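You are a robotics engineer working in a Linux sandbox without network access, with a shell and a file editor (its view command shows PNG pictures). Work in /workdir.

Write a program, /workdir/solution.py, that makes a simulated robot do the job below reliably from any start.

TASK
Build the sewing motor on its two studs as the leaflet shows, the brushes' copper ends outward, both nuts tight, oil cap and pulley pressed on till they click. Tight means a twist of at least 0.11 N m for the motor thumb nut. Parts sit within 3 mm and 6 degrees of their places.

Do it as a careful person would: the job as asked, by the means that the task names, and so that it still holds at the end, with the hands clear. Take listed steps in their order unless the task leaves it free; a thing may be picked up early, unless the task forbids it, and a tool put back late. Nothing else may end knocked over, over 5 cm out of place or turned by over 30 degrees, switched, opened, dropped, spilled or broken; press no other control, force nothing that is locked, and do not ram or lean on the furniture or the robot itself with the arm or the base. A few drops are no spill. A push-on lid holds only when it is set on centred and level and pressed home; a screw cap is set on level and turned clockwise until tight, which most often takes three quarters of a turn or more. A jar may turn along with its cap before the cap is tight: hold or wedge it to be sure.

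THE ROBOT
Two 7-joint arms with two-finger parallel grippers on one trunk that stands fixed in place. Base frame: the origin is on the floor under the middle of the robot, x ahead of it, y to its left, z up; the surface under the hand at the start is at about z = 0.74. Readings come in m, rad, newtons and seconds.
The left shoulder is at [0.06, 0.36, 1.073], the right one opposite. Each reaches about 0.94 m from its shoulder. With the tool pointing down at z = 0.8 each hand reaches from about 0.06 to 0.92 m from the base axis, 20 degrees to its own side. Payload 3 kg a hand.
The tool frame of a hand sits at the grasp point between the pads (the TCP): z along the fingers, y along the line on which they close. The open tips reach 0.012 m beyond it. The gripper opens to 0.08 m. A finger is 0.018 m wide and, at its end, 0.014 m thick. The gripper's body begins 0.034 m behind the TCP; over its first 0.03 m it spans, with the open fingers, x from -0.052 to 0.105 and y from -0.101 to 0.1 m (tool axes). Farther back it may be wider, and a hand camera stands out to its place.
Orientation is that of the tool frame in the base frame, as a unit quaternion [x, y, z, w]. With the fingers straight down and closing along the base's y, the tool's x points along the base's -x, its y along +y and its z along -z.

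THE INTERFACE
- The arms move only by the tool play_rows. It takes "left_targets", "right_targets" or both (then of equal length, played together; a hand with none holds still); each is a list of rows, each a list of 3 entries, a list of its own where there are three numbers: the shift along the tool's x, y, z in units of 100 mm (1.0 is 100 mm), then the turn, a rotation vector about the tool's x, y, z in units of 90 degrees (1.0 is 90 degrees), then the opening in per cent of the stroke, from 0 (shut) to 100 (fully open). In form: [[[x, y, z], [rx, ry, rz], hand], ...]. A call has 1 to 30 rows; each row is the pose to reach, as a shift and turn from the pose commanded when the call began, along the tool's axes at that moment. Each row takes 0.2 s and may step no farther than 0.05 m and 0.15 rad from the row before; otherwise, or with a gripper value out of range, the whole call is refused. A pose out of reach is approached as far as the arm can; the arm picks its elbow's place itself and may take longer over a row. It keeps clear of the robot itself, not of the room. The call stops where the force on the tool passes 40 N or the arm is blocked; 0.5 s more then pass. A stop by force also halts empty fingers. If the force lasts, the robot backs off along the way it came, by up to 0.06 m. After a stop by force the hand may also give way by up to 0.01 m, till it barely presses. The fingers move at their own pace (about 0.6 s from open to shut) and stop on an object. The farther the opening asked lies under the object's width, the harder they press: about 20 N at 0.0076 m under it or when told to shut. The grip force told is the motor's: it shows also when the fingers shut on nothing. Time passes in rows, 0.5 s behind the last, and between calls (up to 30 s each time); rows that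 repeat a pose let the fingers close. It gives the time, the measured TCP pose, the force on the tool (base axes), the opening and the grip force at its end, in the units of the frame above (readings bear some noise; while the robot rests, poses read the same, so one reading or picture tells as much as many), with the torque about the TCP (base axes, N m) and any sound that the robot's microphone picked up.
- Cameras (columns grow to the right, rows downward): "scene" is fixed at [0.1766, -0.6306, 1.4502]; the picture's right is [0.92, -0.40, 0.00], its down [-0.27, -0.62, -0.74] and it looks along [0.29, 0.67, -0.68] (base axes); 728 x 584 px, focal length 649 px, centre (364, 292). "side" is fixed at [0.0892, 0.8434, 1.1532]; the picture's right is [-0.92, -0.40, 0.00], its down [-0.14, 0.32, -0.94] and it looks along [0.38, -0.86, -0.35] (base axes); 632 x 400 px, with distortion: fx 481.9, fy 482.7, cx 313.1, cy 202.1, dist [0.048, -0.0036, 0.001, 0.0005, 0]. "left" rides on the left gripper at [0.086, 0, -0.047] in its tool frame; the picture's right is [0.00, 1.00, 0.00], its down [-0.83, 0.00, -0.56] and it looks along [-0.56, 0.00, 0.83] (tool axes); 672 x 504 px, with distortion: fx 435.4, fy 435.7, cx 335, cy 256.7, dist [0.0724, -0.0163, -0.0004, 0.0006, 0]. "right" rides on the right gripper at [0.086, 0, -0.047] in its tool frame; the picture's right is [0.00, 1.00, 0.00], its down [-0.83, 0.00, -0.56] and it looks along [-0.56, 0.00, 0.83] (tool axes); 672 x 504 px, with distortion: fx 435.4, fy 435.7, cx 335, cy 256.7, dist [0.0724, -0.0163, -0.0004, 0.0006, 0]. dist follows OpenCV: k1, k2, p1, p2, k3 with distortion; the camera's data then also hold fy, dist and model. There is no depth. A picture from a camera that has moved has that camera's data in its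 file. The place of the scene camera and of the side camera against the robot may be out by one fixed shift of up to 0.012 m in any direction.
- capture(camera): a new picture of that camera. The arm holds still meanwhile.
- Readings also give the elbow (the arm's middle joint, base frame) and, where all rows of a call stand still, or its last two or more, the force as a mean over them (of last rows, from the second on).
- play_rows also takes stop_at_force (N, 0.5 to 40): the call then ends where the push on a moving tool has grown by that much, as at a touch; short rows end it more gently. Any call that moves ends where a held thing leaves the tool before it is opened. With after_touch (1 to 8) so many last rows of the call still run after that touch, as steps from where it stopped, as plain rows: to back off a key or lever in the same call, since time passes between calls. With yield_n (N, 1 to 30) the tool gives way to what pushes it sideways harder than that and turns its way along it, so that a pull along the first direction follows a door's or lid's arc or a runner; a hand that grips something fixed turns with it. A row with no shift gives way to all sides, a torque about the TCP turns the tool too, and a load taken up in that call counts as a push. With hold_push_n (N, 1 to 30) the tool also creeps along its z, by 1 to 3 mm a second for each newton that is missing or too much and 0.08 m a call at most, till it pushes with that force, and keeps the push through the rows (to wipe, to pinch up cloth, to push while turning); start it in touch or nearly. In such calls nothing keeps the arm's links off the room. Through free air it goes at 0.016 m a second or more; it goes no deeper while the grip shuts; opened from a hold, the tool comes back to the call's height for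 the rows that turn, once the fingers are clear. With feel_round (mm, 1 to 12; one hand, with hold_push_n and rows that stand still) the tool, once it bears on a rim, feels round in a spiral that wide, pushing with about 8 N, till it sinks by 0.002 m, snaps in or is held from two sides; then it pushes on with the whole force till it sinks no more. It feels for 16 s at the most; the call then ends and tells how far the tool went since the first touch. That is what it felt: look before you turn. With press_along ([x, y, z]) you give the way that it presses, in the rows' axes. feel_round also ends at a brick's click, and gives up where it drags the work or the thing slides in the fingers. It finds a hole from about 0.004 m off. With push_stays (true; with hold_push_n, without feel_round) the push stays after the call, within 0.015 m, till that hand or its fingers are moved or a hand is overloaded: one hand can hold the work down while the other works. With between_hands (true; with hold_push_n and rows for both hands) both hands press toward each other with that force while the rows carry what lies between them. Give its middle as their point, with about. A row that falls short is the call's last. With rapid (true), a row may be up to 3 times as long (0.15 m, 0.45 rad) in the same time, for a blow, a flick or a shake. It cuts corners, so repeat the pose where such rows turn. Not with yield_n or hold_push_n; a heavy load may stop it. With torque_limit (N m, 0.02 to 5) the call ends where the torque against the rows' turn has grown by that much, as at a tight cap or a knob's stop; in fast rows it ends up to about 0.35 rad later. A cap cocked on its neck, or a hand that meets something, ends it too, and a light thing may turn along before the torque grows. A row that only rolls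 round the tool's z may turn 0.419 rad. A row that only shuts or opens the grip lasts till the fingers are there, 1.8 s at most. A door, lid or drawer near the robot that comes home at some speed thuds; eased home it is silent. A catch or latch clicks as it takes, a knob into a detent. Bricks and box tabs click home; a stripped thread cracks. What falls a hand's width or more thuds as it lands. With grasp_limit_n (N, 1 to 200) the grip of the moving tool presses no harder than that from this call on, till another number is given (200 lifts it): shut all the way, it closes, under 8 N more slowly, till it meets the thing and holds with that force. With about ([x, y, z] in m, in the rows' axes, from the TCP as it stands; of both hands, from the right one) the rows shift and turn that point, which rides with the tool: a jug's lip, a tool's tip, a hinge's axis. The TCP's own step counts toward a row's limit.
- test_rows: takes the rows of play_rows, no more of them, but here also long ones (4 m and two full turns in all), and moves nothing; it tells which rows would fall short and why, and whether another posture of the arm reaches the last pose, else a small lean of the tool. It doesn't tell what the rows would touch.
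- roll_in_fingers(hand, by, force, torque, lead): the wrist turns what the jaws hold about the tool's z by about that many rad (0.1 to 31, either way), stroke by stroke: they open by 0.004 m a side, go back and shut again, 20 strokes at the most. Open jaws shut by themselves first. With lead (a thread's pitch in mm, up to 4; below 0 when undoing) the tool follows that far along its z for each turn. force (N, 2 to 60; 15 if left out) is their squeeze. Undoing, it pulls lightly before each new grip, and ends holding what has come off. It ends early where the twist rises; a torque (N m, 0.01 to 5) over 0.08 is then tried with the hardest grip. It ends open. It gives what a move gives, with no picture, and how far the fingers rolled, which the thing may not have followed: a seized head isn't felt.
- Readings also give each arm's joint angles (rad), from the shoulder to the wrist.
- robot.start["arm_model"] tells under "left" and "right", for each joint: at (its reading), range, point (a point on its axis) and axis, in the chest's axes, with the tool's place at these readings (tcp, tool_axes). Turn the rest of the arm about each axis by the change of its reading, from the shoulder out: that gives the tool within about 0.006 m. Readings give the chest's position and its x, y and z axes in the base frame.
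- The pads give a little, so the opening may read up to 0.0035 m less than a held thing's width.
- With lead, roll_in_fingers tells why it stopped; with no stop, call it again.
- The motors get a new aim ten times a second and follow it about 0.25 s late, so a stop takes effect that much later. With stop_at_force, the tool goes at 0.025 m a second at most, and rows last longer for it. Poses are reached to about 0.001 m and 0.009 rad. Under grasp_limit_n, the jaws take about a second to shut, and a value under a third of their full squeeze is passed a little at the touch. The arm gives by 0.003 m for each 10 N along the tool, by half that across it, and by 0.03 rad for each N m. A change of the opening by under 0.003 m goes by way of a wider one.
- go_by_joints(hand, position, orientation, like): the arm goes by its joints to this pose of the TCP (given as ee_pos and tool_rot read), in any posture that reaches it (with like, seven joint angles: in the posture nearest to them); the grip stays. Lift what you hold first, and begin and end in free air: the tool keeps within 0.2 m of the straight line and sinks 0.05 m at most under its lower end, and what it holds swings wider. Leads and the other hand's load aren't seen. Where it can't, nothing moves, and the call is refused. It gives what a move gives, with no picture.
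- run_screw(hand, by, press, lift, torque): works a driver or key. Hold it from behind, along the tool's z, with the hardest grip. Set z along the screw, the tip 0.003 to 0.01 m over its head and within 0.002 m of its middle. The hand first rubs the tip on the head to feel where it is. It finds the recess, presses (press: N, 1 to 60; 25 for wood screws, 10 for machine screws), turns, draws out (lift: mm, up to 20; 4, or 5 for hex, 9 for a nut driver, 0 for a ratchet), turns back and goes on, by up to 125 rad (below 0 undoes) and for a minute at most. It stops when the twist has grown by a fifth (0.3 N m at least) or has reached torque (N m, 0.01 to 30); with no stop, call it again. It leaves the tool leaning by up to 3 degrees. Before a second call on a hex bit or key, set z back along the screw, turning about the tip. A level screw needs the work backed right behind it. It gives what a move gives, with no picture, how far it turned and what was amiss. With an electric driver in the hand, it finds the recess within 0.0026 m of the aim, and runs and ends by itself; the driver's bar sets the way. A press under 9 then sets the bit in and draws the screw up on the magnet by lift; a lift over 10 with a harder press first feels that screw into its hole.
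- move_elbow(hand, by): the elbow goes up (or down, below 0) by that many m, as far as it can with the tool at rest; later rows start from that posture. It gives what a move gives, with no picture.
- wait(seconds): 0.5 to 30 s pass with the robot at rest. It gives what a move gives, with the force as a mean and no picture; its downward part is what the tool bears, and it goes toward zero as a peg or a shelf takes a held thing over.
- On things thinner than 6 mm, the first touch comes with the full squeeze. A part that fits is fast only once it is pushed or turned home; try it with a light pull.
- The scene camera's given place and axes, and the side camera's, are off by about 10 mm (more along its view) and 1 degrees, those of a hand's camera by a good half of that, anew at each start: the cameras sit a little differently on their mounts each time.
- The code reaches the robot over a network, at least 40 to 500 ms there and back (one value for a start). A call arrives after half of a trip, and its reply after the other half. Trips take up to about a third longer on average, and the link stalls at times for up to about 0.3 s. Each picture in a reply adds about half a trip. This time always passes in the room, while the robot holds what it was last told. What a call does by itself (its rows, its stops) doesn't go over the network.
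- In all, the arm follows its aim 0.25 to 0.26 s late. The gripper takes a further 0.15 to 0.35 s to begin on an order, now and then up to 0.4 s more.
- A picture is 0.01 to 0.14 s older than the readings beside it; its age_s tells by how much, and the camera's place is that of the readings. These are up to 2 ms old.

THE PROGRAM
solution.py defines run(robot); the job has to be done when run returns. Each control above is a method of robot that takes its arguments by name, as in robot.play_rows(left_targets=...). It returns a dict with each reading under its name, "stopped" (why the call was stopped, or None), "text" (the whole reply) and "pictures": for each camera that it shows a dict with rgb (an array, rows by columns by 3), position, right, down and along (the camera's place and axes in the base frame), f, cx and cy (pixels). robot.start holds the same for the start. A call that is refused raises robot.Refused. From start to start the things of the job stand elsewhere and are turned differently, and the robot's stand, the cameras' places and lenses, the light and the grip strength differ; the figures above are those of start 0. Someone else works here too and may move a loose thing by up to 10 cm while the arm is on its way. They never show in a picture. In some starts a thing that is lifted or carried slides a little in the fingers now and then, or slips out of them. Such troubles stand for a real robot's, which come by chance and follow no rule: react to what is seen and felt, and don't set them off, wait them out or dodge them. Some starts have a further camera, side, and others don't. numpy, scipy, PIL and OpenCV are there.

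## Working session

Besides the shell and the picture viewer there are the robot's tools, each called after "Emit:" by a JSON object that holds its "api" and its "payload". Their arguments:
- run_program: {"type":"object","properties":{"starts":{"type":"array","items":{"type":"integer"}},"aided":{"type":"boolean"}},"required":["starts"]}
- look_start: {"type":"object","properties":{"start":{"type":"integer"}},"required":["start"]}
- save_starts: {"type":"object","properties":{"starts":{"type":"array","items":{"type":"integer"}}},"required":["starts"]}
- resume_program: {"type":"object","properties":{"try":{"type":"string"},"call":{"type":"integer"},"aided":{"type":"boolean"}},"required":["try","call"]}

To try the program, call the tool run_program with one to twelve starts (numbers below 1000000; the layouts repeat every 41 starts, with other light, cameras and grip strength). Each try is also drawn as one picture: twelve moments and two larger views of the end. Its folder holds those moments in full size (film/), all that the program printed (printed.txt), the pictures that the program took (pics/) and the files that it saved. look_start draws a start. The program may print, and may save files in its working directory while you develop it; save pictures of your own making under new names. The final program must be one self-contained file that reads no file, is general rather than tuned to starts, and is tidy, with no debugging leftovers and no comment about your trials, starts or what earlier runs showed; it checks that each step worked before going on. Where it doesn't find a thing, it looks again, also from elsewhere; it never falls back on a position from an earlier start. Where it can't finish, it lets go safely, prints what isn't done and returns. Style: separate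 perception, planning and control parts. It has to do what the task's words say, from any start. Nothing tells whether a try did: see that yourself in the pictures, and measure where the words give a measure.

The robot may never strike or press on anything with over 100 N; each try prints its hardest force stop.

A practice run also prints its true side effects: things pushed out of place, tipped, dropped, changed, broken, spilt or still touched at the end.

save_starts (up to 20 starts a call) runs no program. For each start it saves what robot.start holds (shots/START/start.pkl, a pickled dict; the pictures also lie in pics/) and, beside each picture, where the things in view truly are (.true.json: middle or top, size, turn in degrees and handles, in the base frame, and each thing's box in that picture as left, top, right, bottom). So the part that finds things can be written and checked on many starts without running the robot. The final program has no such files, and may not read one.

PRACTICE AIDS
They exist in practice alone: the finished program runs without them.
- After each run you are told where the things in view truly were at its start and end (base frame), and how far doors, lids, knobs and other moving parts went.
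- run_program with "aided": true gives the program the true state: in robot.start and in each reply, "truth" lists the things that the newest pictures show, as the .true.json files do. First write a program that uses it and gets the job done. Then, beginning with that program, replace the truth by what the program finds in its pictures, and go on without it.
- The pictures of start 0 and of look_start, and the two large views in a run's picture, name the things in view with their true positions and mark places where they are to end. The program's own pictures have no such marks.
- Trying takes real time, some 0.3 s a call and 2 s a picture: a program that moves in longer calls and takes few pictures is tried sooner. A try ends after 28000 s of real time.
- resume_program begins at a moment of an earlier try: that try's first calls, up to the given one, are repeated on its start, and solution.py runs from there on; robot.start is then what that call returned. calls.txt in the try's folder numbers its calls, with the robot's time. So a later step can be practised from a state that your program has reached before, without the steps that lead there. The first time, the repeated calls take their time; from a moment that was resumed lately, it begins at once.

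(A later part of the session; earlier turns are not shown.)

```bash
cd /workdir; cat src/e3_track.py src/g_room.py src/h_route.py
```

```text
# ======================================================================================
# Perception: keeping track of what is known
# ======================================================================================

GRIPPED_SPREAD = np.array([0.02 * MM, 0.2 * MM, 1 * MM, 0.05 * DEG, 0.05 * DEG, 0.1 * DEG])
SEATED_SPREAD = np.array([0.3 * MM, 0.3 * MM, 3 * MM, 2 * DEG, 2 * DEG, 2 * DEG])
SLID_SPREAD = np.array([5 * MM, 0.2 * MM, 3 * MM, 0.2 * DEG, 8 * DEG, 0.3 * DEG])
LEANING_SPREAD = np.array([4 * MM, 4 * MM, 0.1 * MM, 4 * DEG, 4 * DEG, 0.1 * DEG])
SHAFT_END = Kind("shaft end", [Lathe([(0, 108, 0), (3.1, 108, 0), (3.1, 120.6), (1.9, 122), (0, 122)])], ["steel"])


def screens_for(room, part):
    """The parts that may hide some of this one."""
    return [other for other in room.parts if other is not part and other.kind is not EMPTY_PEG
            and np.linalg.norm(other.middle - part.middle) < other.shape.radius + part.shape.radius + 0.03]


def refit(views, part, reach, screens=(), spread=FLAT_SPREAD):
    """The part, at its own height, where the views show it within reach of its known place; with the merit of that."""
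    near = sorted(seen_in(views, part.middle), key=lambda view: -view.scale_at(part.middle))[:3] or views[:1]
    pose = shifted(part.pose, slid(near[0], part.shape, part.pose, reach)[1] - part.middle) if reach else part.pose
    found = Part(part.kind, fit(near, part.shape, pose, spread, screens=screens))
    found.merit, found.on_peg = merit_of(near, found, screens), part.on_peg
    return found


def find_base(room, views, known=()):
    """The motor's base, from single views whose cameras need not be calibrated."""
    found = []
    for spot, view in likely_spots(BASE, busy_spots(room, views, known))[:10]:
        found += filter(None, [best_at(room, [view], BASE, spot, view, [])])
        if any(sighting.merit > SURE for sighting in found):
            break
    return max((sighting for sighting in found if sighting.merit > LIKELY), key=lambda sighting: sighting.merit, default=None)


def find_pegged(room, views):
    """The parts on the board's own pegs; the board's pose is made to suit them."""
    places = np.array([place for _, place in PEGS]) * MM
    parts = [refit(views, Part(kind, room.board @ frame(place), on_peg=True), 0.006) for (kind, _), place in zip(PEGS, places)]
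    seen = apply(inverse(room.board), [part.pose[:3, 3] for part in parts])
    good = np.array([part.merit > 0.35 for part in parts]) & (np.linalg.norm(seen - places, axis=1) < 0.008)
    if good.sum() >= 3:
        a, b = places[good] - places[good].mean(0), seen[good] - seen[good].mean(0)
        change = upright((0, 0, 0), np.arctan2(np.cross(a, b)[:, 2].sum(), np.sum(a[:, :2] * b[:, :2])))
        room.board = room.board @ shifted(change, (seen[good].mean(0) - apply(change, places[good].mean(0))) * [1, 1, 0])
    return [part if ok else Part(part.kind, room.board @ frame(place), on_peg=True) for part, place, ok in zip(parts, places, good)]


def resight(room, view, part):
    """A part as a close view shows it. It may turn out to be a look-alike, or to lie another way; None if it isn't there."""
    screens = screens_for(room, part)
    if part.kind is ARMATURE and part.on_peg:
        pivot = room.berths[0].pose[:3, 3] + Z * STAND_DEPTH
        leans = [0 * X] + [turn(Z * bearing) @ X * lean for lean in np.array([3, 6, 9, 12]) * DEG
                           for bearing in np.arange(0, 6.2, min(0.8, 3 * DEG / lean))]
        poses = [frame(pivot, turn(lean)) @ frame(Z * -STAND_DEPTH) for lean in leans]
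        poses.sort(key=lambda pose: -Outline(view, part.shape.sketch(apply(inverse(pose), view.eye))).slide(pose, 2)[1])
        found = [refit([view], Part(ARMATURE, pose, on_peg=True), 0, spread=LEANING_SPREAD) for pose in poses[:4]]
    elif part.on_peg:
        found = [refit([view], part, 0.005, screens)]
    else:
        found = [part.again(view, screens)] if isinstance(part, Sighting) else []
        if part.shape.radius < SMALL or not found or found[0].merit < SURE:
            found += [best_at(room, [view], kind, part.middle, view, screens, 0.014) for kind in look_alikes(part.kind)]
    return max((sighting for sighting in found if sighting and sighting.merit > 0.3), key=lambda sighting: sighting.merit, default=None)


def slide_between(shape, A, B):
    """How far a shape's middle shifts and its axis turns from one pose to another."""
    return np.linalg.norm(apply(A, shape.middle) - apply(B, shape.middle)), np.arccos(np.clip(A[:3, 2] @ B[:3, 2], -1, 1))


def risen(view, kind, in_hand, screens=()):
    """A held part's pose in the tool frame, moved up or down to where the view shows it."""
    across = unit(view.tool[:3, 1] * [1, 1, 0])
    axes = np.c_[np.cross(across, Z), across, Z]
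    starts = [shifted(view.tool @ in_hand, Z * rise * MM) for rise in (0.3, 1.5, -0.9)]
    found = [Part(kind, fit([view], kind.shape, start, GRIPPED_SPREAD, axes, screens)) for start in starts]
    return inverse(view.tool) @ max(found, key=lambda part: edge_merit([view], part, screens)).pose


def measure_gripped(view, part, askew):
    """How a part that has just been gripped, and still lies on the ground, sits in the tool frame."""
    in_hand = inverse(view.tool) @ part.pose
    if askew:
        return in_hand
    across = inverse(in_hand)[:3, 1]
    if part.kind.period:
        across = across * [1, 1, 0] if abs(across[2]) < 0.5 else across
        square = np.eye(3)[np.abs(across).argmax()] * np.sign(across[np.abs(across).argmax()])
        across = square if across @ square > np.cos(8 * DEG) else across
    else:
        across = across * [1, 1, 0]
    middle = apply(in_hand, part.shape.middle)
    R = swing(in_hand[:3, :3] @ across, Y) @ in_hand[:3, :3]
    return risen(view, part.kind, frame(middle * [1, 0, 1] - R @ part.shape.middle, R))


def measure_load(view, load, screens=()):
    """How a held part sits in the tool frame: as before, unless the view shows that it has slid."""
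    def rated(in_hand):
        return edge_merit([view], Part(load.kind, view.tool @ in_hand), screens), in_hand

    def fitted(start):
        pose = fit([view], load.shape, view.tool @ start, SLID_SPREAD, view.tool[:3, :3], screens, (6, 4, 3, 2))
        return rated(inverse(view.tool) @ pose)

    kept = rated(load.in_hand)
    if kept[0] > 0.55:
        return load.in_hand
    starts = [frame([x, 0, z], turn(Y * pitch * DEG)) @ load.in_hand
              for x in np.arange(-6, 6.1, 2) * MM for z in np.arange(-2, 10.1, 2) * MM for pitch in (-16, -8, 0, 8, 16)]
    edges = Outline.of(view, load.shape, view.tool @ load.in_hand, screens, 120)
    starts.sort(key=lambda start: -edges.slide(view.tool @ start, 2)[1])
    merit, in_hand = max(map(fitted, [load.in_hand] + starts[:5]), key=lambda result: result[0])
    moved = np.linalg.norm(edges.placed(view.tool @ in_hand)[0] - edges.placed(view.tool @ load.in_hand)[0], axis=1)
    if merit < max(kept[0] + 0.12, 0.3) or moved.mean() < 1.5:
        return load.in_hand
    sunk = rated(risen(view, load.kind, load.in_hand, screens))
    return sunk[1] if moved.mean() < 4 and sunk[0] > merit - 0.06 else in_hand


def held_part(view, load):
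    return [Part(load.kind, view.tool @ load.in_hand)] if load else []


def measure_motor(view, motor, load=None):
    """Sets the motor to where a view shows its base; False if the view doesn't show it near its known place."""
    screens = [part for part in motor.parts[1:] if part.shape.radius > 0.016] + held_part(view, load)
    found = [refit([view], motor.base, reach, screens) for reach in (0, 0.012)]
    merit, _, base = max((edge_merit([view], base, screens), -k, base) for k, base in enumerate(found))
    if merit > 0.3:
        motor.move_to(frame([*base.pose[:2, 3], BOARD_Z], turn(Z * yaw_of(base.pose))))
    return merit > 0.3


def measure_plate(view, motor, load):
    """Sets the brush plate, which has play on the studs, to where a view shows it."""
    plate = motor.last(PLATE)
    found = refit([view], plate, 0, [motor.base] + held_part(view, load))
    if found.merit > 0.3 and gap_between(found.pose, plate.pose)[0] < 0.002:
        plate.pose = found.pose


def measure_shaft(view, motor, load=None):
    """Sets the armature's lean to where a view shows the end of its shaft."""
    armature = motor.last(ARMATURE)
    foot = motor.base.pose @ frame(Z * 27 * MM)
    end = refit([view], Part(SHAFT_END, foot), 0.0025, held_part(view, load))
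    if end.merit > 0.3 and gap_between(end.pose, foot)[0] < 0.0035:
        armature.pose = frame(foot[:3, 3], swing(Z, end.middle - foot[:3, 3]) @ foot[:3, :3])


def measure_seated(view, motor, step):
    """The part of a step, as a view shows it at or over its seat."""
    seat = motor.way_in(step)
    rises = [0, *np.arange(2 * MM, min(step.entry - seat[2, 3], 0.04) + 2 * MM, 2.5 * MM)]
    found = [Part(step.kind, shifted(seat, Z * rise)) for rise in rises]
    found[1:] = sorted(found[1:], key=lambda part: -Outline.of(view, part.shape, part.pose, most=120).slide(part.pose, 3)[1])[:3]
    found = [refit([view], part, 0, motor.parts, SEATED_SPREAD) for part in found]
    return max(found, key=lambda part: part.merit + 0.04 * (part is found[0]))


# ======================================================================================
# Planning: clearance
# ======================================================================================

COLUMN, ARMS_APART = 0.105, 0.215


def polyline(*corners):
    return np.vstack([np.linspace(a, b, int(np.linalg.norm(np.subtract(a, b)) / 0.002)) for a, b in zip(corners, corners[1:])])


# The upper edges of the board and of the bins at its ends, in the board's frame.
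RIMS = np.vstack([polyline(*[(*BOARD_HALF * corner, 0) for corner in [(1, 1), (1, -1), (-1, -1), (-1, 1), (1, 1)]])]
                 + [polyline(*[(BIN_FRONT + x, s * (BIN_SIDE + y), BIN_TOP - BOARD_Z) for x, y in [(0.25, 0), (0.01, 0), (0, 0.01), (0, 0.25)]])
                    for s in (1, -1)])


def box_gap(boxes, points):
    """How far the nearest of the points (tool frame) stays outside the boxes."""
    x, y, z = points[:, 0], np.abs(points[:, 1]), points[:, 2]
    (x0, y0, z0), (x1, y1, z1) = boxes.astype(points.dtype).transpose(1, 2, 0)[..., None]
    out = np.maximum(np.maximum(x0 - x, x - x1), np.maximum(z0 - z, z - z1))
    return np.maximum(out, np.maximum(np.where(y0 > 0, y0, -1) - y, y - y1)).min(initial=np.inf)


class Room:
    """The board, the leaflet behind it, the space left to the bins and the walls, and the parts known so far."""

    def __init__(self):
        self.board = None
        self.leaflet = None
        self.parts = []
        self.berths = []

    def set_stand(self, stand):
        """The first of the berths, where parts sit on something of the board's own, is that of the armature in its stand."""
        self.berths.insert(0, Part(ARMATURE, stand.pose @ frame(Z * (stand.shape.high[2] - STAND_DEPTH)), on_peg=True))

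    def lift(self, part):
        """Takes a part out of the room; the peg that it sat on stays."""
        self.parts.remove(part)
        if part.on_peg and part.kind is not ARMATURE:
            self.parts.append(Part(EMPTY_PEG, frame([*part.pose[:2, 3], BOARD_Z]), on_peg=True))
            self.berths.append(part)

    def put_back(self, part):
        """Enters a part that sits in its berth again."""
        self.parts = [other for other in self.parts if other.kind is not EMPTY_PEG
                      or np.linalg.norm(other.middle - part.middle) > 0.02] + [part]

    def board_gap(self, points):
        """How far points lie outside the board's outline (below 0: within)."""
        return (np.abs(apply(inverse(self.board), points)[..., :2]) - BOARD_HALF).max(-1)

    def may_hold(self, point):
        """Whether a loose part may lie there."""
        return self.board_gap(point) < 0.11 and apply(inverse(self.board), point)[0] > TABLE_FRONT

    def parking(self, side):
        """Where the hand of that side (1: left) waits."""
        middle = 0 if self.board is None else side * self.board[1, 3]
        return np.array([0.35, side * min(0.66, middle + TABLE_HALF - 0.125), 1.13])

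    def floor(self, points, spread=0.0):
        return np.where(self.board_gap(points) < spread, BOARD_Z, TABLE_Z)

    def edge_hinge(self, point):
        """The axis about which a thing at point tips off the nearest edge of the board."""
        local = apply(inverse(self.board), point)[:2]
        edge = np.argmax(np.abs(local) - BOARD_HALF)
        return np.cross(Z, self.board[:3, edge] * np.sign(local[edge]))

    def rest_pose(self, shape, R, xy, level=None):
        """The pose of a shape that is turned by R and set down with its middle over xy."""
        place = np.array([*xy[:2], 0])
        place[2] = (level or self.floor(place)) - ((shape.points - shape.middle) @ R[2]).min()
        return frame(place - R @ shape.middle, R)

    def leaflet_gap(self, points):
        """How far points stay from the leaflet; while that isn't measured, it is given all the room it may need."""
        if self.leaflet is None:
            foot, half = self.board @ frame(X * (BOARD_HALF[0] + 0.01)), BOARD_HALF[1]
        else:
            foot, half = self.leaflet, LEAFLET_HALF
        local, z = apply(inverse(foot), points), points[..., 2]
        before = (z - TABLE_Z) * np.sin(LEAFLET_LEAN) - local[..., 0] * np.cos(LEAFLET_LEAN)
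        return np.maximum(np.maximum(before, np.abs(local[..., 1]) - half), z - LEAFLET_TOP)

    def headroom(self, points):
        """How far points stay from the fixed things."""
        z = points[..., 2]
        if self.board is None:
            return z - LEAFLET_TOP
        local = apply(inverse(self.board), points)
        beyond = np.abs(local[..., 1]) - BIN_SIDE
        within = np.minimum(local[..., 0] - BIN_FRONT, beyond)
        bins = np.minimum(np.maximum(-within, z - BIN_TOP - np.clip(within - 0.025, 0, 0.04)), np.maximum(0.16 - beyond, z - BIN_TOP))
        walls = TABLE_HALF - np.abs(local[..., 1])
        return np.min([self.leaflet_gap(points) - 0.006, bins, walls, z - self.floor(points, 1.5 * MM)], axis=0)

    def points(self, near, reach, ignore=()):
        """The surface points of the parts that come within reach of any of the places near."""
        clouds = [apply(p.pose, p.shape.skin) for p in self.parts if p not in ignore
                  and np.linalg.norm(near - p.middle, axis=-1).min() < reach + p.shape.radius]
        return np.vstack(clouds + [np.zeros((0, 3))]).astype(np.float32)

    def fixed_gap(self, poses, boxes):
        """For tool poses (n x 4 x 4): the room between the boxes of the hand and the fixed things."""
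        corners = box_corners(boxes) @ poses[:, :3, :3].transpose(0, 2, 1) + poses[:, None, :3, 3]
        gap = np.minimum(self.headroom(corners), np.linalg.norm(corners[:, :, None, :2] - SHOULDERS, axis=-1).min(2) - COLUMN).min(1)
        for k in np.flatnonzero((corners[..., 2].min(1) < BIN_TOP + 0.02) & (gap > 0)):
            rims = apply(inverse(poses[k]) @ self.board, RIMS)
            gap[k] = min(gap[k], box_gap(boxes, rims[(np.abs(rims).max(1) < 0.21) & (rims[:, 2] < 0.04)]))
        return gap

    def parts_gap(self, poses, boxes, ignore=()):
        """For tool poses: the room between the boxes of the hand and the parts, up to 0.03."""
        R, p = poses[:, :3, :3].astype(np.float32), poses[:, None, :3, 3].astype(np.float32)
        points = self.points(poses[:, :3, 3] - 0.07 * poses[:, :3, 2], 0.2, ignore)
        lowest = (box_corners(boxes) @ R.transpose(0, 2, 1) + p)[..., 2].min(1)
        return np.array([min(0.03, box_gap(boxes, (points[points[:, 2] > lowest[k] - 0.03] - p[k]) @ R[k])) for k in range(len(poses))])

    def hand_gap(self, poses, opening, load=None, ignore=()):
        """For tool poses: the room round the hand and its load (points in the tool frame)."""
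        boxes = hand_boxes(opening, load)
        gap = self.fixed_gap(poses, boxes)
        return np.minimum(gap, self.parts_gap(poses, boxes, ignore)) if gap.min() > -0.002 else gap

    def arm_gap(self, chain, Q, ignore=()):
        """For postures Q: the room round the forearm and the wrist, which also keep off the other arm where it is parked."""
        centres, radii = chain.balls(Q)
        rim = centres[:, :, None] + radii[:, None, None] * unit([-Z, X - Z, X, Y - Z, -Y - Z])
        other = np.array([SHOULDERS[0] * [1, -chain.side], self.parking(-chain.side)[:2]])
        apart = np.linalg.norm(centres[:, -2:, None, :2] - other, axis=-1).min((1, 2)) - ARMS_APART
        gap = np.minimum(self.headroom(rim).min((1, 2)), apart)
        tall = self.points(centres.reshape(-1, 3), radii.max() + 0.03, ignore)[::3]
        if len(tall):
            for k in range(len(Q)):
                gap[k] = min(gap[k], (np.linalg.norm(tall[:, None] - centres[k], axis=-1) - radii).min())
        return gap


# ======================================================================================
# Planning: routes and looks
# ======================================================================================

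def line_between(A, B, count):
    """Poses evenly spread from A (left out) to B."""
    step = np.r_[B[:3, 3] - A[:3, 3], turn_vector(B[:3, :3] @ A[:3, :3].T)]
    return np.array([nudged(A, step * k / count) for k in range(1, count + 1)])


def nearest_on(path, pose):
    """The pose on a path of poses that is most like the given one."""
    fine = [path[0]] + [between for A, B in zip(path, path[1:]) for between in line_between(A, B, 24)]
    return min(fine, key=lambda other: np.linalg.norm((other - pose)[:3] * [0.05, 0.05, 0.05, 1]))


def dislike(arm, poses):
    """An extra cost for the poses at which the arm has failed before, and a smaller one for others at those places."""
    cost = np.zeros(len(poses))
    for missed in arm.missed:
        apart = np.linalg.norm((poses - missed)[:, :3], axis=1)
        cost += (apart[:, 3] < 0.03) * (2 + 3 * (apart[:, :3].max(1) < 0.5))
    return cost


def swing_is_clear(room, arm, start, end):
    """Whether the arm can go by its joints from one posture to another."""
    Q = start + np.linspace(0, 1, 8 + int(12 * np.abs(end - start).max()))[:, None] * (end - start)
    poses = arm.chain.tools(Q)
    path = poses[:, :3, 3]
    chord = unit(path[-1] - path[0])
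    along = np.clip((path - path[0]) @ chord, 0, np.linalg.norm(path[-1] - path[0]))
    if np.linalg.norm(path - path[0] - along[:, None] * chord, axis=1).max() > 0.17 or path[:, 2].min() < min(path[0, 2], path[-1, 2]) - 0.04:
        return False
    lowest = (box_corners(hand_boxes(arm.span, arm.load_points)) @ poses[:, 2, :3].T + path[:, 2]).min(0)
    under_way = np.minimum(*(np.linalg.norm((path - path[k])[:, :2], axis=1) for k in (0, -1))) > 0.02
    if np.any(under_way & (lowest < BOARD_Z + 0.058)):
        return False
    gap = room.hand_gap(poses, arm.span, arm.load_points)
    least = np.clip(gap[[0, -1]] - 0.001, [-0.002, 0], 0.004) if lowest.min() > BOARD_Z + 0.1 else [0.004, 0.004]
    if np.any(gap < np.minimum(0.02, (least + 0.04 * np.abs(Q[:, None] - [start, end]).max(2)).min(1))):
        return False
    gap = room.arm_gap(arm.chain, Q)
    return gap.min() > min(0, gap[0] - 0.002)


def postures_over(arm, point):
    """Postures with the hand upright and high over a point, the easiest first."""
    Q, cost = arm.chain.postures(np.array([frame([*point[:2], 1.06], grip_axes(heading)) for heading in ANY_HEADING]), arm.joints)
    return list(Q[np.argsort(cost)[:np.isfinite(cost).sum()]])


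def ways_up(room, arm, pose, posture):
    """The pose itself, and poses over it that the arm reaches from there in a straight line; each with its posture."""
    outward = unit((pose[:3, 3] - arm.chain.pivots[0]) * [1, 1, 0])
    found = [(pose, posture)]
    for rise in np.array([0.86, 0.895, 0.93, 0.99, 1.06, 1.13]) - pose[2, 3]:
        for reach in (0, 0.05, -0.05, 0.1) if rise > 0.01 else ():
            line = line_between(pose, shifted(pose, Z * rise + reach * outward), 10 if reach else 4)
            Q, ok = arm.chain.follows(line, posture)
            gap = room.hand_gap(np.array([pose, *line]), arm.span, arm.load_points) if ok.all() else None
            if ok.all() and gap.min() > min(0.002, gap[0] - 0.002):
                found.append((line[-1], Q[-1]))
                break
    return found


def plan_route(room, arm, goal, posture):
    """Legs to the goal: (pose, None) goes straight, (pose, posture) goes by the joints."""
    def legs(up, down, via=()):
        return [(up[0], None)] * (up is not ups[0]) + list(via) + [down] + [(goal, None)] * (down is not downs[0])

    def effort(pair):
        heights = [end[0][2, 3] * (end is not ends[0]) for end, ends in zip(pair, (ups, downs))]
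        return round(max(heights), 3), sum(heights)

    ups, downs = ways_up(room, arm, arm.aim, arm.joints), ways_up(room, arm, goal, posture)
    for up, down in sorted(itertools.product(ups, downs), key=effort):
        if swing_is_clear(room, arm, up[1], down[1]):
            return legs(up, down)
    middles = [(ups[-1][1] + downs[-1][1]) / 2 - lift * np.eye(7)[1] for lift in (0, 0.12, 0.25)]
    for via in middles + postures_over(arm, arm.aim[:3, 3]) + postures_over(arm, goal[:3, 3]):
        up = first(up for up in ups if swing_is_clear(room, arm, up[1], via))
        down = up and first(down for down in downs if swing_is_clear(room, arm, via, down[1]))
        if down:
            return legs(up, down, [(arm.chain.tools(via[None])[0], via)])
    raise Trouble("no clear way for the %s arm" % arm.side)


def pose_that_sees(point, distance, heading, slant):
    """The tool pose whose camera sees point from distance, looking slant away from straight down."""
    R = grip_axes(heading, CAMERA_PITCH - slant)
    return frame(point - R @ (CAMERA_MOUNT[:3, 3] + distance * CAMERA_MOUNT[:3, 2]), R)


def first_clear(room, arm, poses, costs, margin=0.015):
    """The cheapest of the poses that the arm reaches with room to spare: (cost, pose, posture) or None."""
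    poses = np.array(poses)
    Q, cost = arm.chain.postures(poses, arm.joints)
    cost = cost + costs + dislike(arm, poses)
    for k in np.argsort(cost)[:np.isfinite(cost).sum()]:
        if room.hand_gap(poses[k:k + 1], arm.span, arm.load_points)[0] > margin and room.arm_gap(arm.chain, Q[k:k + 1])[0] > 0.005:
            return cost[k], poses[k], Q[k]
    return None


def plan_look(room, arm, point, distance, headings, slant=0.0):
    """A look at point, as near to the wish as the arm allows: (cost, pose, posture) or None."""
    for turns, slants, backs in (((0,), (0,), (0,)), ((0, -25, 25), (0, -15, 15), (0, 0.04)),
                                 ((0, -50, 50, -90, 90, 135, -135, 180), (0, -20, 20, 35), (0, 0.05, 0.12))):
        options = list(itertools.product(headings, turns, slants, backs))
        poses = [pose_that_sees(point, distance + back, heading + t * DEG, slant + s * DEG) for heading, t, s, back in options]
        found = first_clear(room, arm, poses, [abs(t) / 25 + abs(s) / 12 + back / 0.04 for _, t, s, back in options])
        if found:
            return found
    return None
```

```bash
cd /workdir; cat src/i_grip.py src/k_arm.py
```

```text
# ======================================================================================
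# Planning: how to take a part, and where to set it down
# ======================================================================================

HOVER = 0.05


class Pinch:
    """Two opposite faces that the fingers may close on, and the places of touch midway between them (part frame)."""

    def __init__(self, azimuth, width, along, heights, cost=0):
        self.azimuth, self.width, self.cost = azimuth * DEG, width * MM, cost
        self.across = turn(Z * self.azimuth) @ Y
        self.touch = apply(upright((0, 0, 0), self.azimuth), MM * np.array([(x, 0, z) for x in along for z in heights]))


def all_round(width, *bands, azimuths=range(0, 180, 15), cost=0):
    heights = np.concatenate([np.arange(low, high + 0.1) for low, high in bands])
    return [Pinch(azimuth, width, [0], heights, cost) for azimuth in azimuths]


def flats_and_ends(along, flats, ends):
    return [Pinch(0, 53.8, along, flats)] + all_round(67.8, ends, azimuths=range(50, 131, 20))


# The first pinch of a kind is the one by which it is fitted; for round parts they all are alike.
PINCHES = {BUSH: all_round(15.9, (0.7, 12.7)), WICK: all_round(28, (0.4, 6.4)), FAN: all_round(39.6, (0.3, 7.3)),
           WASHER: all_round(15.9, (0.2, 3.2)), CAP: all_round(33.8, (0.4, 7.4)), SLEEVE: all_round(11.7, (0.4, 9.4)),
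           NUT: all_round(17.8, (5, 12.8)), PULLEY: all_round(21.9, (0, 2), (10, 14)),
           ARMATURE: all_round(33.8, (40, 62)) + all_round(6.2, (82, 100), azimuths=[0], cost=6) + all_round(6.2, (102, 120), azimuths=[0], cost=9),
           PLATE: flats_and_ends((-3, 0, 3), (0.5, 2, 4, 6), (0.5, 15.5)),
           FIELD: flats_and_ends((-8, -4, 0, 4, 8), range(12, 41, 4), (12, 41)),
           SHIELD: flats_and_ends((-8, -4, 0, 4, 8), (19.5, 22, 24.5), (4, 24)),
           BRUSH: [Pinch(0, 15.7, (-2.8, -1, 1, 2.8), (3.5, 5.5, 7.5, 9.5, 11.5)), Pinch(90, 5.8, (-4, -2, 0, 2, 4), range(1, 12, 2))]}


class Hold:
    """How the tool sits on a part (in the part's frame), the width between the pads, and how the part is to be set down."""

    def __init__(self, tool, width, cost=0.0, down=None, askew=False):
        self.tool, self.width, self.cost, self.down, self.askew = tool, width, cost, down, askew


class Stop:
    """A tool pose to go to, the pose from which it is approached (hover), and the arm's posture there."""

    def __init__(self, index, pose, hover, posture, opening, cost):
        self.index, self.pose, self.hover, self.posture, self.opening, self.cost = index, pose, hover, posture, opening, cost


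class Transfer:
    """One arm takes a part; it then fits it, or (with put) sets it down at the pose down."""

    def __init__(self, arm, part, hold, pick, put=None, down=None):
        self.arm, self.part, self.hold, self.pick, self.put, self.down = arm, part, hold, pick, put, down


def squared(part):
    """A part's pose; that of a round one turned about its axis so that its y is level."""
    if part.kind.period or tilt_of(part.pose) % np.pi < 0.5 * DEG:
        return part.pose
    return part.pose @ upright((0, 0, 0), np.arctan2(-part.pose[2, 1], -part.pose[2, 0]))


def stops(room, arm, poses, hovers, costs, widths, ignore=(), load=None):
    """Those of the poses that the arm reaches and that leave room for open fingers, roughly the best first."""
    poses, hovers = np.array(poses), np.array(hovers)
    costs = costs + dislike(arm, hovers)
    for width in set(widths):
        alike = np.flatnonzero(np.array(widths) == width)
        costs[alike[room.fixed_gap(poses[alike], hand_boxes(width + 4 * MM)) < 0.8 * MM]] = np.inf
    usable = np.flatnonzero(np.isfinite(costs))
    if not len(usable):
        return
    Q, effort = arm.chain.postures(poses[usable], arm.joints)
    waiting = []
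    for k in np.argsort(effort + costs[usable])[:np.isfinite(effort).sum()]:
        index, cost = usable[k], effort[k] + costs[usable[k]]
        while waiting and waiting[0].cost <= cost:
            yield waiting.pop(0)
        path = np.array([poses[index], *line_between(poses[index], hovers[index], 4)])
        gaps = {}
        for opening in np.minimum(widths[index] + np.array([14, 9, 4.5]) * MM, FULL_OPENING):
            if room.fixed_gap(path, hand_boxes(opening)).min() > 0.8 * MM:
                gaps[opening] = min(room.parts_gap(path, hand_boxes(opening, load), ignore).min(), (opening - widths[index]) / 2)
                if gaps[opening] > 4.4 * MM:
                    break
        opening = max(gaps, key=gaps.get, default=None)
        if opening and gaps[opening] > 1 * MM:
            postures, ok = arm.chain.follows(path, Q[k])
            if ok.all() and room.arm_gap(arm.chain, postures[[0, -1]], ignore).min() > 0:
                tight = 0.6 * max(0, 5 - gaps[opening] / MM)
                waiting = sorted(waiting + [Stop(index, poses[index], hovers[index], postures[-1], opening, cost + tight)],
                                 key=lambda stop: stop.cost)
    yield from waiting


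def picks(room, arm, part, holds, ignore=()):
    poses = [squared(part) @ hold.tool for hold in holds]
    return stops(room, arm, poses, [pose @ frame(Z * -HOVER) for pose in poses], [hold.cost for hold in holds],
                 [hold.width for hold in holds], [part, *ignore])


def fitting_holds(step, on_peg=True):
    """The holds by which a part can be fitted: straight from above."""
    pinches = PINCHES[step.kind][:1] if step.kind.period else [pinch for pinch in PINCHES[step.kind] if not pinch.cost]
    tips = step.tips if on_peg else max(step.tips, 1.2 * MM)
    return [Hold(frame(Z * (tips + FINGER_TIP), grip_axes(pinch.azimuth + half)) @ frame(X * -step.lead), step.width or pinch.width)
            for pinch in pinches for half in (0, np.pi)]


def seat_stops(room, arm, motor, step):
    """For the two headings along the studs' line (seat frame: 0 or half a turn): how the arm gets to the seat, if at all."""
    found = {}
    for half, hold in enumerate(fitting_holds(step)[:2]):
        pose = motor.seat(step) @ hold.tool
        pose[2, 3] = max(pose[2, 3], LOWEST_BETWEEN_STUDS)
        hover = pose.copy()
        hover[2, 3] = STUD_TOP + step.tips + FINGER_TIP + 0.027
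        stop = next(stops(room, arm, [pose], [hover], [0], [hold.width], motor.parts), None)
        if stop and step.kind is NUT:
            rolled = np.array([pose @ upright((0, 0, 0), roll) for roll in np.linspace(-STROKE, STROKE, 5) / 2])
            postures, ok = arm.chain.follows(rolled, stop.posture)
            clear = room.hand_gap(rolled, stop.opening, ignore=motor.parts).min() > 0.002
            stop = stop if ok.all() and clear and room.arm_gap(arm.chain, postures, motor.parts).min() > 0 else None
        if stop:
            found[half] = stop
    return found


def plan_seating(room, arm, motor, step):
    """How an arm gets to a step's seat with what it holds: the half turn (0 or 1) and the stop."""
    seats = seat_stops(room, arm, motor, step)
    if step.kind is BRUSH and arm.load:
        seats = {half: stop for half, stop in seats.items() if (arm.load.in_hand[0, 0] < 0) == half}
    if not seats:
        raise Trouble("the %s arm doesn't reach the motor" % arm.side)
    return min(seats.items(), key=lambda seat: seat[1].cost)


def plan_fitting(room, seats, step, part, ignore=(), most=np.inf):
    """The best way to take a part so that it can go straight to its seat; seats has each arm's seat_stops."""
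    if tilt_of(part.pose) > 50 * DEG:
        return None
    plans = []
    for arm, reached in seats.items():
        holds = [hold for k, hold in enumerate(fitting_holds(step, part.on_peg)) if reached and (step.kind is not BRUSH or k in reached)]
        pick = next(picks(room, arm, part, holds, ignore), None) if holds else None
        if pick and pick.cost < most:
            cost = pick.cost + min(stop.cost for stop in reached.values()) + 0.7 * arm.parked
            plans.append((cost, Transfer(arm, part, holds[pick.index], pick)))
    return min(plans, key=lambda plan: plan[0], default=(0, None))[1]


def rightings(part, pinch):
    """How a part may be turned about a pinch to be set down: upright, or on its side if it is upside down.

    It may be let go somewhat short of that, to settle by itself. Gives pairs of its axes when set down and a cost.
    """
    up = squared(part)[2, :3]
    angle = np.arctan2(np.cross(up, Z) @ pinch.across, up[2])
    shorts = (0,) if part.kind is ARMATURE else (0, 7, 14, 21)
    if abs(angle) < 135 * DEG:
        return [(turn(pinch.across * np.sign(angle) * short * DEG), short / 5) for short in shorts]
    sides = [side for side in (1, -1) for rest in part.kind.rests if abs(rest[2, 2]) < 0.5
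             and (not part.kind.period or turn(pinch.across * side * np.pi / 2)[2] @ rest[2] > 0.9)]
    return [(turn(pinch.across * side * (90 + short) * DEG), short / 7) for side in sides for short in shorts]


def levelled(R):
    """The axes that a part takes when it is let go on level ground."""
    axis = R[:, 2]
    return swing(axis, axis * ([0, 0, 1] if abs(axis[2]) > 0.7 else [1, 1, 0])) @ R


def seat_pads(room, part, pinch, width, axes, down, lift):
    """Where the pads cover most of a pinch while the tips clear the ground, both as the part lies and as it is set down."""
    pose, centre = squared(part), pinch.touch.mean(0)
    grid = np.array(list(itertools.product(np.arange(-8, 8.1, 1), [0], np.arange(-20, 2, 0.5)))) * MM
    touch = ((pinch.touch - centre) @ axes)[None] - grid[:, None]
    covered = (np.abs(touch[..., 0]) < 7.5 * MM) & (touch[..., 2] > -4 * MM) & (touch[..., 2] < FINGER_TIP - 0.6 * MM)
    spans = [np.where(covered, touch[..., k], -1).max(1) - np.where(covered, touch[..., k], 1).min(1) for k in (0, 2)]
    span = np.where(covered.any(1), np.hypot(*spans), 0)
    tips = centre + (grid[:, None] + box_corners(hand_boxes(width + 6 * MM)[:1])) @ axes.T
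    clear = (room.headroom(apply(pose, tips)).min(1) > 1.0 * MM) & ((tips @ down[2]).min(1) + lift > (part.shape.points @ down[2]).min() + 0.6 * MM)
    merit = np.where(clear & (span > 3 * MM), np.minimum(span, 0.012) - 0.25 * np.abs(grid[:, 0]) - 0.05 * np.abs(grid[:, 2] + 0.004), -1)
    k = merit.argmax()
    return frame(centre + axes @ grid[k], axes), 250 * (0.012 - merit[k]) if merit[k] > 0 else np.inf


def shifting_holds(room, part, righting, askew):
    """The holds by which a part can be set down elsewhere: as it lies, or (righting) standing better than that.

    With askew, the fingers meet the part at a slant, as they have to in tight places.
    """
    holds, R = [], squared(part)[:3, :3]
    in_stand = righting and part.kind is ARMATURE
    skews = [(0, 0)]
    if askew:
        skews = [(12, 0), (-12, 0)] + [(0, a) for a in (15, -15, 30, -30) if part.kind is BRUSH or abs(R[2, 2]) < 0.5]
    leans = (0, -14, 20) if askew else (0, 15, -12, -20, -29, 30, 39, 47)
    as_it_lies = [(levelled(R), 0)] + [(R, 4)] * bool(8 * DEG < tilt_of(R) < 25 * DEG)
    for pinch, (roll, twist), sign in itertools.product(PINCHES[part.kind], np.array(skews) * DEG, (1, -1)):
        y = sign * pinch.across
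        level = abs(R[2] @ y)
        if level > (0.47 if part.kind.period or abs(R[2, 2]) > 0.5 else 0.03):
            continue
        z = unit(-R[2] + (R[2] @ y) * y)
        square = np.c_[np.cross(y, z), y, z] @ turn(Z * twist) @ turn(X * roll)
        width = pinch.width + min(np.ptp(part.shape.points @ z), 0.016) * np.sin(abs(roll)) + 0.016 * np.sin(abs(twist))
        for lean in np.array(leans) * DEG:
            axes = square @ turn(Y * lean)
            for down, cost in rightings(part, pinch) if righting else as_it_lies:
                put_lean = np.arctan2((down @ axes)[2, 0], -(down @ axes)[2, 2])
                if -(50 if in_stand else 30.5) * DEG < put_lean < (79 if in_stand else 48.5) * DEG:
                    tool, grip_cost = seat_pads(room, part, pinch, width, axes, down, STAND_DEPTH if in_stand else 0)
                    cost += grip_cost + pinch.cost + 2 * (lean ** 2 + put_lean ** 2 + level) + 4 * abs(twist)
                    if cost < np.inf and box_gap(hand_boxes(width)[3:], apply(inverse(tool), part.shape.points)) > 0.003:
                        holds.append(Hold(tool, width, cost, down, askew))
    return holds


def free_spots(room, part, motor, arms):
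    """A few places on the board with room round them, within easy reach of the arms."""
    x, y = np.meshgrid(*[np.arange(0.05 - half, half - 0.045, 0.02) for half in BOARD_HALF])
    spots = apply(room.board, np.c_[x.ravel(), y.ravel(), 0 * x.ravel()])
    cost = 2 * np.linalg.norm(spots - motor.base.middle, axis=1) + 25 * np.maximum(0.13 - room.leaflet_gap(spots), 0)
    for other in room.parts:
        gap = np.linalg.norm((spots - other.middle)[:, :2], axis=1) - other.footprint - part.footprint
        wanted = 0.11 if other.top > BOARD_Z + 0.06 else 0.05
        cost += np.where(gap < 0.015, np.inf, 40 * np.maximum(wanted - gap, 0))
    for arm in arms:
        cost += 20 * np.maximum(np.abs(np.linalg.norm((spots - arm.chain.pivots[0])[:, :2], axis=1) - 0.54) - 0.12, 0)
    chosen = []
    for spot in spots[np.argsort(cost)[:np.isfinite(cost).sum()]]:
        if len(chosen) < 4 and all(np.linalg.norm(spot - other) > 0.05 for other in chosen):
            chosen.append(spot)
    return chosen


def plan_put(room, arm, part, hold, spots, then=lambda down: True, ignore=()):
    """Where to set down a part that is held so: (stop, the part's pose there) or None; then has to agree to that pose."""
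    yaws = np.arange(0, 360, 30) * DEG
    if part.kind is ARMATURE and tilt_of(hold.down) < 50 * DEG:
        downs = [upright(room.berths[0].pose[:3, 3], yaw) for yaw in yaws]
    else:
        downs = [room.rest_pose(part.shape, turn(Z * yaw) @ hold.down, spot) for spot in spots for yaw in yaws]
    lowest = apply(downs[0] @ hold.tool, box_corners(hand_boxes(hold.width + 14 * MM)))[:, 2].min() - BOARD_Z
    poses = [shifted(down @ hold.tool, Z * np.clip(0.001 - lowest, 0.0005, 0.008)) for down in downs]
    options = stops(room, arm, poses, [shifted(pose, Z * 0.04) for pose in poses], 0.4 * (np.arange(len(poses)) // len(yaws)),
                    [hold.width] * len(poses), [part, *ignore])
    for stop in itertools.islice(options, 4):
        if then(downs[stop.index]):
            return stop, downs[stop.index]
    return None


def plan_unloading(room, arm, motor, hold=None):
    """Where to set down what an arm holds: turned as hold has it if that can be, else much as it hangs in an upright hand."""
    load = arm.load
    part = Part(load.kind, arm.pose @ load.in_hand)
    spots = free_spots(room, part, motor, [arm])
    for down in ([hold.down] if hold else []) + [levelled(grip_axes(0, lean * DEG) @ load.in_hand[:3, :3]) for lean in (0, 30, -20)]:
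        put = plan_put(room, arm, part, Hold(inverse(load.in_hand), load.width + 1.2 * MM, down=down), spots) if spots else None
        if put:
            return put
    raise Trouble("no place to set down the %s" % load.kind.name)


def plan_lowering(room, arm):
    """The pose that an arm's load takes on the ground straight below it; None if something is in the way."""
    pose = arm.pose @ arm.load.in_hand
    down = room.rest_pose(arm.load.shape, pose[:3, :3], apply(pose, arm.load.shape.middle))
    way = line_between(arm.pose, shifted(down @ inverse(arm.load.in_hand), Z * 0.005), 12)
    standing = arm.load.kind is ARMATURE and tilt_of(down) < 50 * DEG
    return None if standing or room.hand_gap(way, arm.width + 0.006, arm.load_points).min() < 0 else down


def plan_shift(room, arms, motor, part, righting, askew=False, fitters=(), then=lambda down: True, ignore=()):
    """A way to take a part and set it down with room round it (the armature, when it is righted: in its stand)."""
    holds = shifting_holds(room, part, righting, askew)
    streams = [zip(picks(room, arm, part, holds, ignore), itertools.repeat(arm)) for arm in arms] if holds else []
    for pick, arm in itertools.islice(heapq.merge(*streams, key=lambda option: option[0].cost), 12):
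        spots = free_spots(room, part, motor, [arm] if arm in fitters else [arm, *fitters[:1]])
        put = plan_put(room, arm, part, holds[pick.index], spots, then, ignore) if spots else None
        if put:
            return Transfer(arm, part, holds[pick.index], pick, *put)
    return None


def plan_step(room, arms, motor, step, parts):
    """The next transfer towards fitting one of the parts: straight to its seat, else to a better place, else clearing a neighbour away."""
    seats = {arm: seat_stops(room, arm, motor, step) for arm in arms}
    fitters = [arm for arm in arms if seats[arm]]
    if not fitters:
        raise Trouble("no arm reaches the motor")

    def shift(part, ignore=()):
        def can_go_on(down):
            there = Part(part.kind, settled(room, part.shape, down))
            if tilt_of(down) < 50 * DEG:
                return plan_fitting(room, seats, step, there, [part])
            return plan_shift(room, arms, motor, there, True, fitters=fitters, ignore=[part])

        ways = [(True, False)] * bool(tilt_of(part.pose) > 50 * DEG) + [(False, False), (False, True)]
        return first(plan_shift(room, arms, motor, part, righting, askew, fitters, can_go_on, ignore) for righting, askew in ways)

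    def clearing(part):
        near = sorted((other for other in room.parts if other is not part and other.kind in PINCHES and other not in motor.parts
                       and not other.on_peg), key=lambda other: np.linalg.norm(other.middle - part.middle) - other.shape.radius)
        return first(plan_shift(room, arms, motor, other, False, askew) for other in near[:3]
                     if plan_fitting(room, seats, step, part, [other]) or shift(part, [other]) for askew in (False, True))

    parts = sorted(parts, key=lambda part: -part.merit)
    easy, any_way = (functools.partial(plan_fitting, room, seats, step, most=most) for most in (5.5, np.inf))
    plan = first(way(part) for way in (easy, shift, any_way, clearing) for part in parts)
    if plan is None:
        raise Trouble("no way to take the %s" % step.kind.name, parts[0].middle)
    return plan


def settled(room, shape, down):
    """How a shape that is let go at a slant will come to lie."""
    return down if tilt_of(down) < 0.5 * DEG else room.rest_pose(shape, levelled(down[:3, :3]), apply(down, shape.middle))


# ======================================================================================
# Control: one arm
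# ======================================================================================

class Load:
    """What a hand holds: its kind, its pose in the tool frame, and the width between the pads."""

    def __init__(self, kind, in_hand, width):
        self.kind, self.shape, self.in_hand, self.width = kind, kind.shape, in_hand, width


class Arm:
    """Moves one arm, and keeps its last readings, the pose it was told (aim) and what it holds.

    While the hand is close to something, way_out has the opening and the pose that take it clear again.
    """

    def __init__(self, robot, side):
        self.robot, self.side = robot, side
        self.chain = Chain(robot.start["arm_model"][side], np.array(robot.start["chest position"]))
        self.camera = Camera(side)
        self.load = self.way_out = None
        self.parked = False
        self.heard = ""
        self.missed = []
        self.read(robot.start)
        self.aim = self.pose
        self.opening = min(self.width, FULL_OPENING)

    def read(self, reply):
        self.pose = frame(reply[self.side + "_ee_pos"], Rotation.from_quat(reply[self.side + "_tool_rot"]).as_matrix())
        self.joints = np.array(reply[self.side + "_joint angles"])
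        self.force = np.array(reply.get(self.side + "_mean force", reply[self.side + "_force"]))
        self.width = reply[self.side + "_width"]
        self.stopped = reply.get("stopped")
        self.heard += "".join(line for line in reply.get("text", "").splitlines() if line.startswith("heard"))

    def check_load(self):
        load = self.load
        if load and (self.width < 0.002 or "left the tool" in (self.stopped or "")):
            self.grip(min(load.width + 0.004, FULL_OPENING))
            raise Slipped("the %s slipped out" % load.kind.name, self.pose[:3, 3])

    @property
    def span(self):
        """The opening to reckon with for clearance."""
        return self.width if self.load else self.opening

    @property
    def load_points(self):
        return apply(self.load.in_hand, self.load.shape.points) if self.load else None

    def play(self, rows, **options):
        """Plays rows of (pose, opening); True if they all ran."""
        base = inverse(self.aim)
        targets = [[list((base @ pose)[:3, 3] / 0.1), list(turn_vector((base @ pose)[:3, :3]) / (np.pi / 2)),
                    float(np.clip(100 * opening / FULL_OPENING, 0, 100))] for pose, opening in rows]
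        path = [self.aim] + [pose for pose, _ in rows]
        try:
            self.read(self.robot.play_rows(**{self.side + "_targets": targets}, **options))
        except self.robot.Refused as refusal:
            raise Trouble("the %s arm refused a move: %s" % (self.side, refusal))
        self.aim, self.opening = rows[-1]
        self.parked = False
        if self.stopped:
            self.aim = nearest_on(path, self.pose)
        distance, angle = gap_between(self.aim, self.pose)
        astray = np.linalg.norm(self.force) < 4 and (distance > 0.004 or angle > 0.03)
        if astray:
            self.aim = self.pose
        self.check_load()
        return not (self.stopped or astray)

    def move(self, target, pace=0.045, rest=0, opening=None, **options):
        """Goes straight to target in rows of pace metres, then rests for some rows; True if it got there."""
        opening = self.opening if opening is None else opening
        distance, angle = gap_between(self.aim, target)
        line = line_between(self.aim, target, int(max(1, np.ceil(distance / pace), np.ceil(angle / 0.14))))
        rows = [(pose, opening) for pose in line] + [(target, opening)] * rest
        return all(self.play(rows[k:k + 30], **options) for k in range(0, len(rows), 30))

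    def go(self, target, **options):
        if not self.move(target, **options):
            raise Trouble("the %s arm didn't get there (%s)" % (self.side, self.stopped or "out of reach"))

    def shift(self, by, height):
        """Shifts the tool sideways by most of that, and to a height. The arm follows no step under a millimetre, hence the hop."""
        goal = frame([*(self.aim[:2, 3] + 0.75 * by[:2]), height], self.aim[:3, :3])
        return self.play([(shifted(goal, Z * 0.0025), self.opening), (goal, self.opening)], stop_at_force=5)

    def grip(self, opening):
        if opening > 0:
            self.load = None
        self.play([(self.aim, opening)])

    def wait(self, seconds=0.5):
        self.read(self.robot.wait(seconds=seconds))
        self.check_load()

    def withdraw(self):
        """Takes the hand clear of what it was working on."""
        if self.way_out:
            opening, pose = self.way_out
            if not self.load and abs(self.opening - opening) > 1e-4:
                self.grip(opening)
            self.way_out = None
            self.move(pose, pace=0.015)

    def swing(self, pose, joints, splits=2):
        """Goes by the joints; where the robot doesn't take that, in halves, and at last in straight pieces."""
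        try:
            self.read(self.robot.go_by_joints(hand=self.side, position=list(pose[:3, 3]), like=list(joints),
                                              orientation=list(Rotation.from_matrix(pose[:3, :3]).as_quat())))
        except self.robot.Refused:
            if not splits:
                self.go(pose)
                return
            middle = (self.joints + joints) / 2
            self.swing(self.chain.tools(middle[None])[0], middle, splits - 1)
            self.swing(pose, joints, splits - 1)
            return
        self.parked = False
        self.aim = self.pose if self.stopped else pose
        self.check_load()
        if self.stopped:
            raise Trouble("the %s arm was stopped on its way (%s)" % (self.side, self.stopped))

    def travel(self, room, goal, posture, opening=None):
        """Goes to goal by a route that keeps clear of the room; empty fingers end at the given opening."""
        if opening is not None and opening < self.opening - 1e-4:
            self.grip(opening)
        try:
            for pose, joints in plan_route(room, self, goal, posture):
                self.go(pose) if joints is None else self.swing(pose, joints)
        except Slipped:
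            raise
        except Trouble:
            self.missed.append(goal)
            raise
        if opening is not None and opening > self.opening + 1e-4:
            self.grip(opening)

    def park(self, room):
        """Swings out to its own side, where the other arm doesn't come."""
        if not self.parked:
            places = [room.parking(self.chain.side) - Y * self.chain.side * inward for inward in (0, 0.07)]
            poses = [frame(place, grip_axes(heading * DEG)) for place in places for heading in range(0, 360, 45)]
            found = first_clear(room, self, poses, 2 * (np.arange(len(poses)) // 8))
            if not found:
                raise Trouble("no place to park the %s arm" % self.side)
            self.travel(room, *found[1:])
            self.parked = True

    def look(self):
        """A picture, once the arm has come to rest."""
        self.wait()
        picture = self.robot.capture(camera=self.side)["pictures"][self.side]
        return View(picture, self.camera, self.pose[:3, 3], self.width)
```

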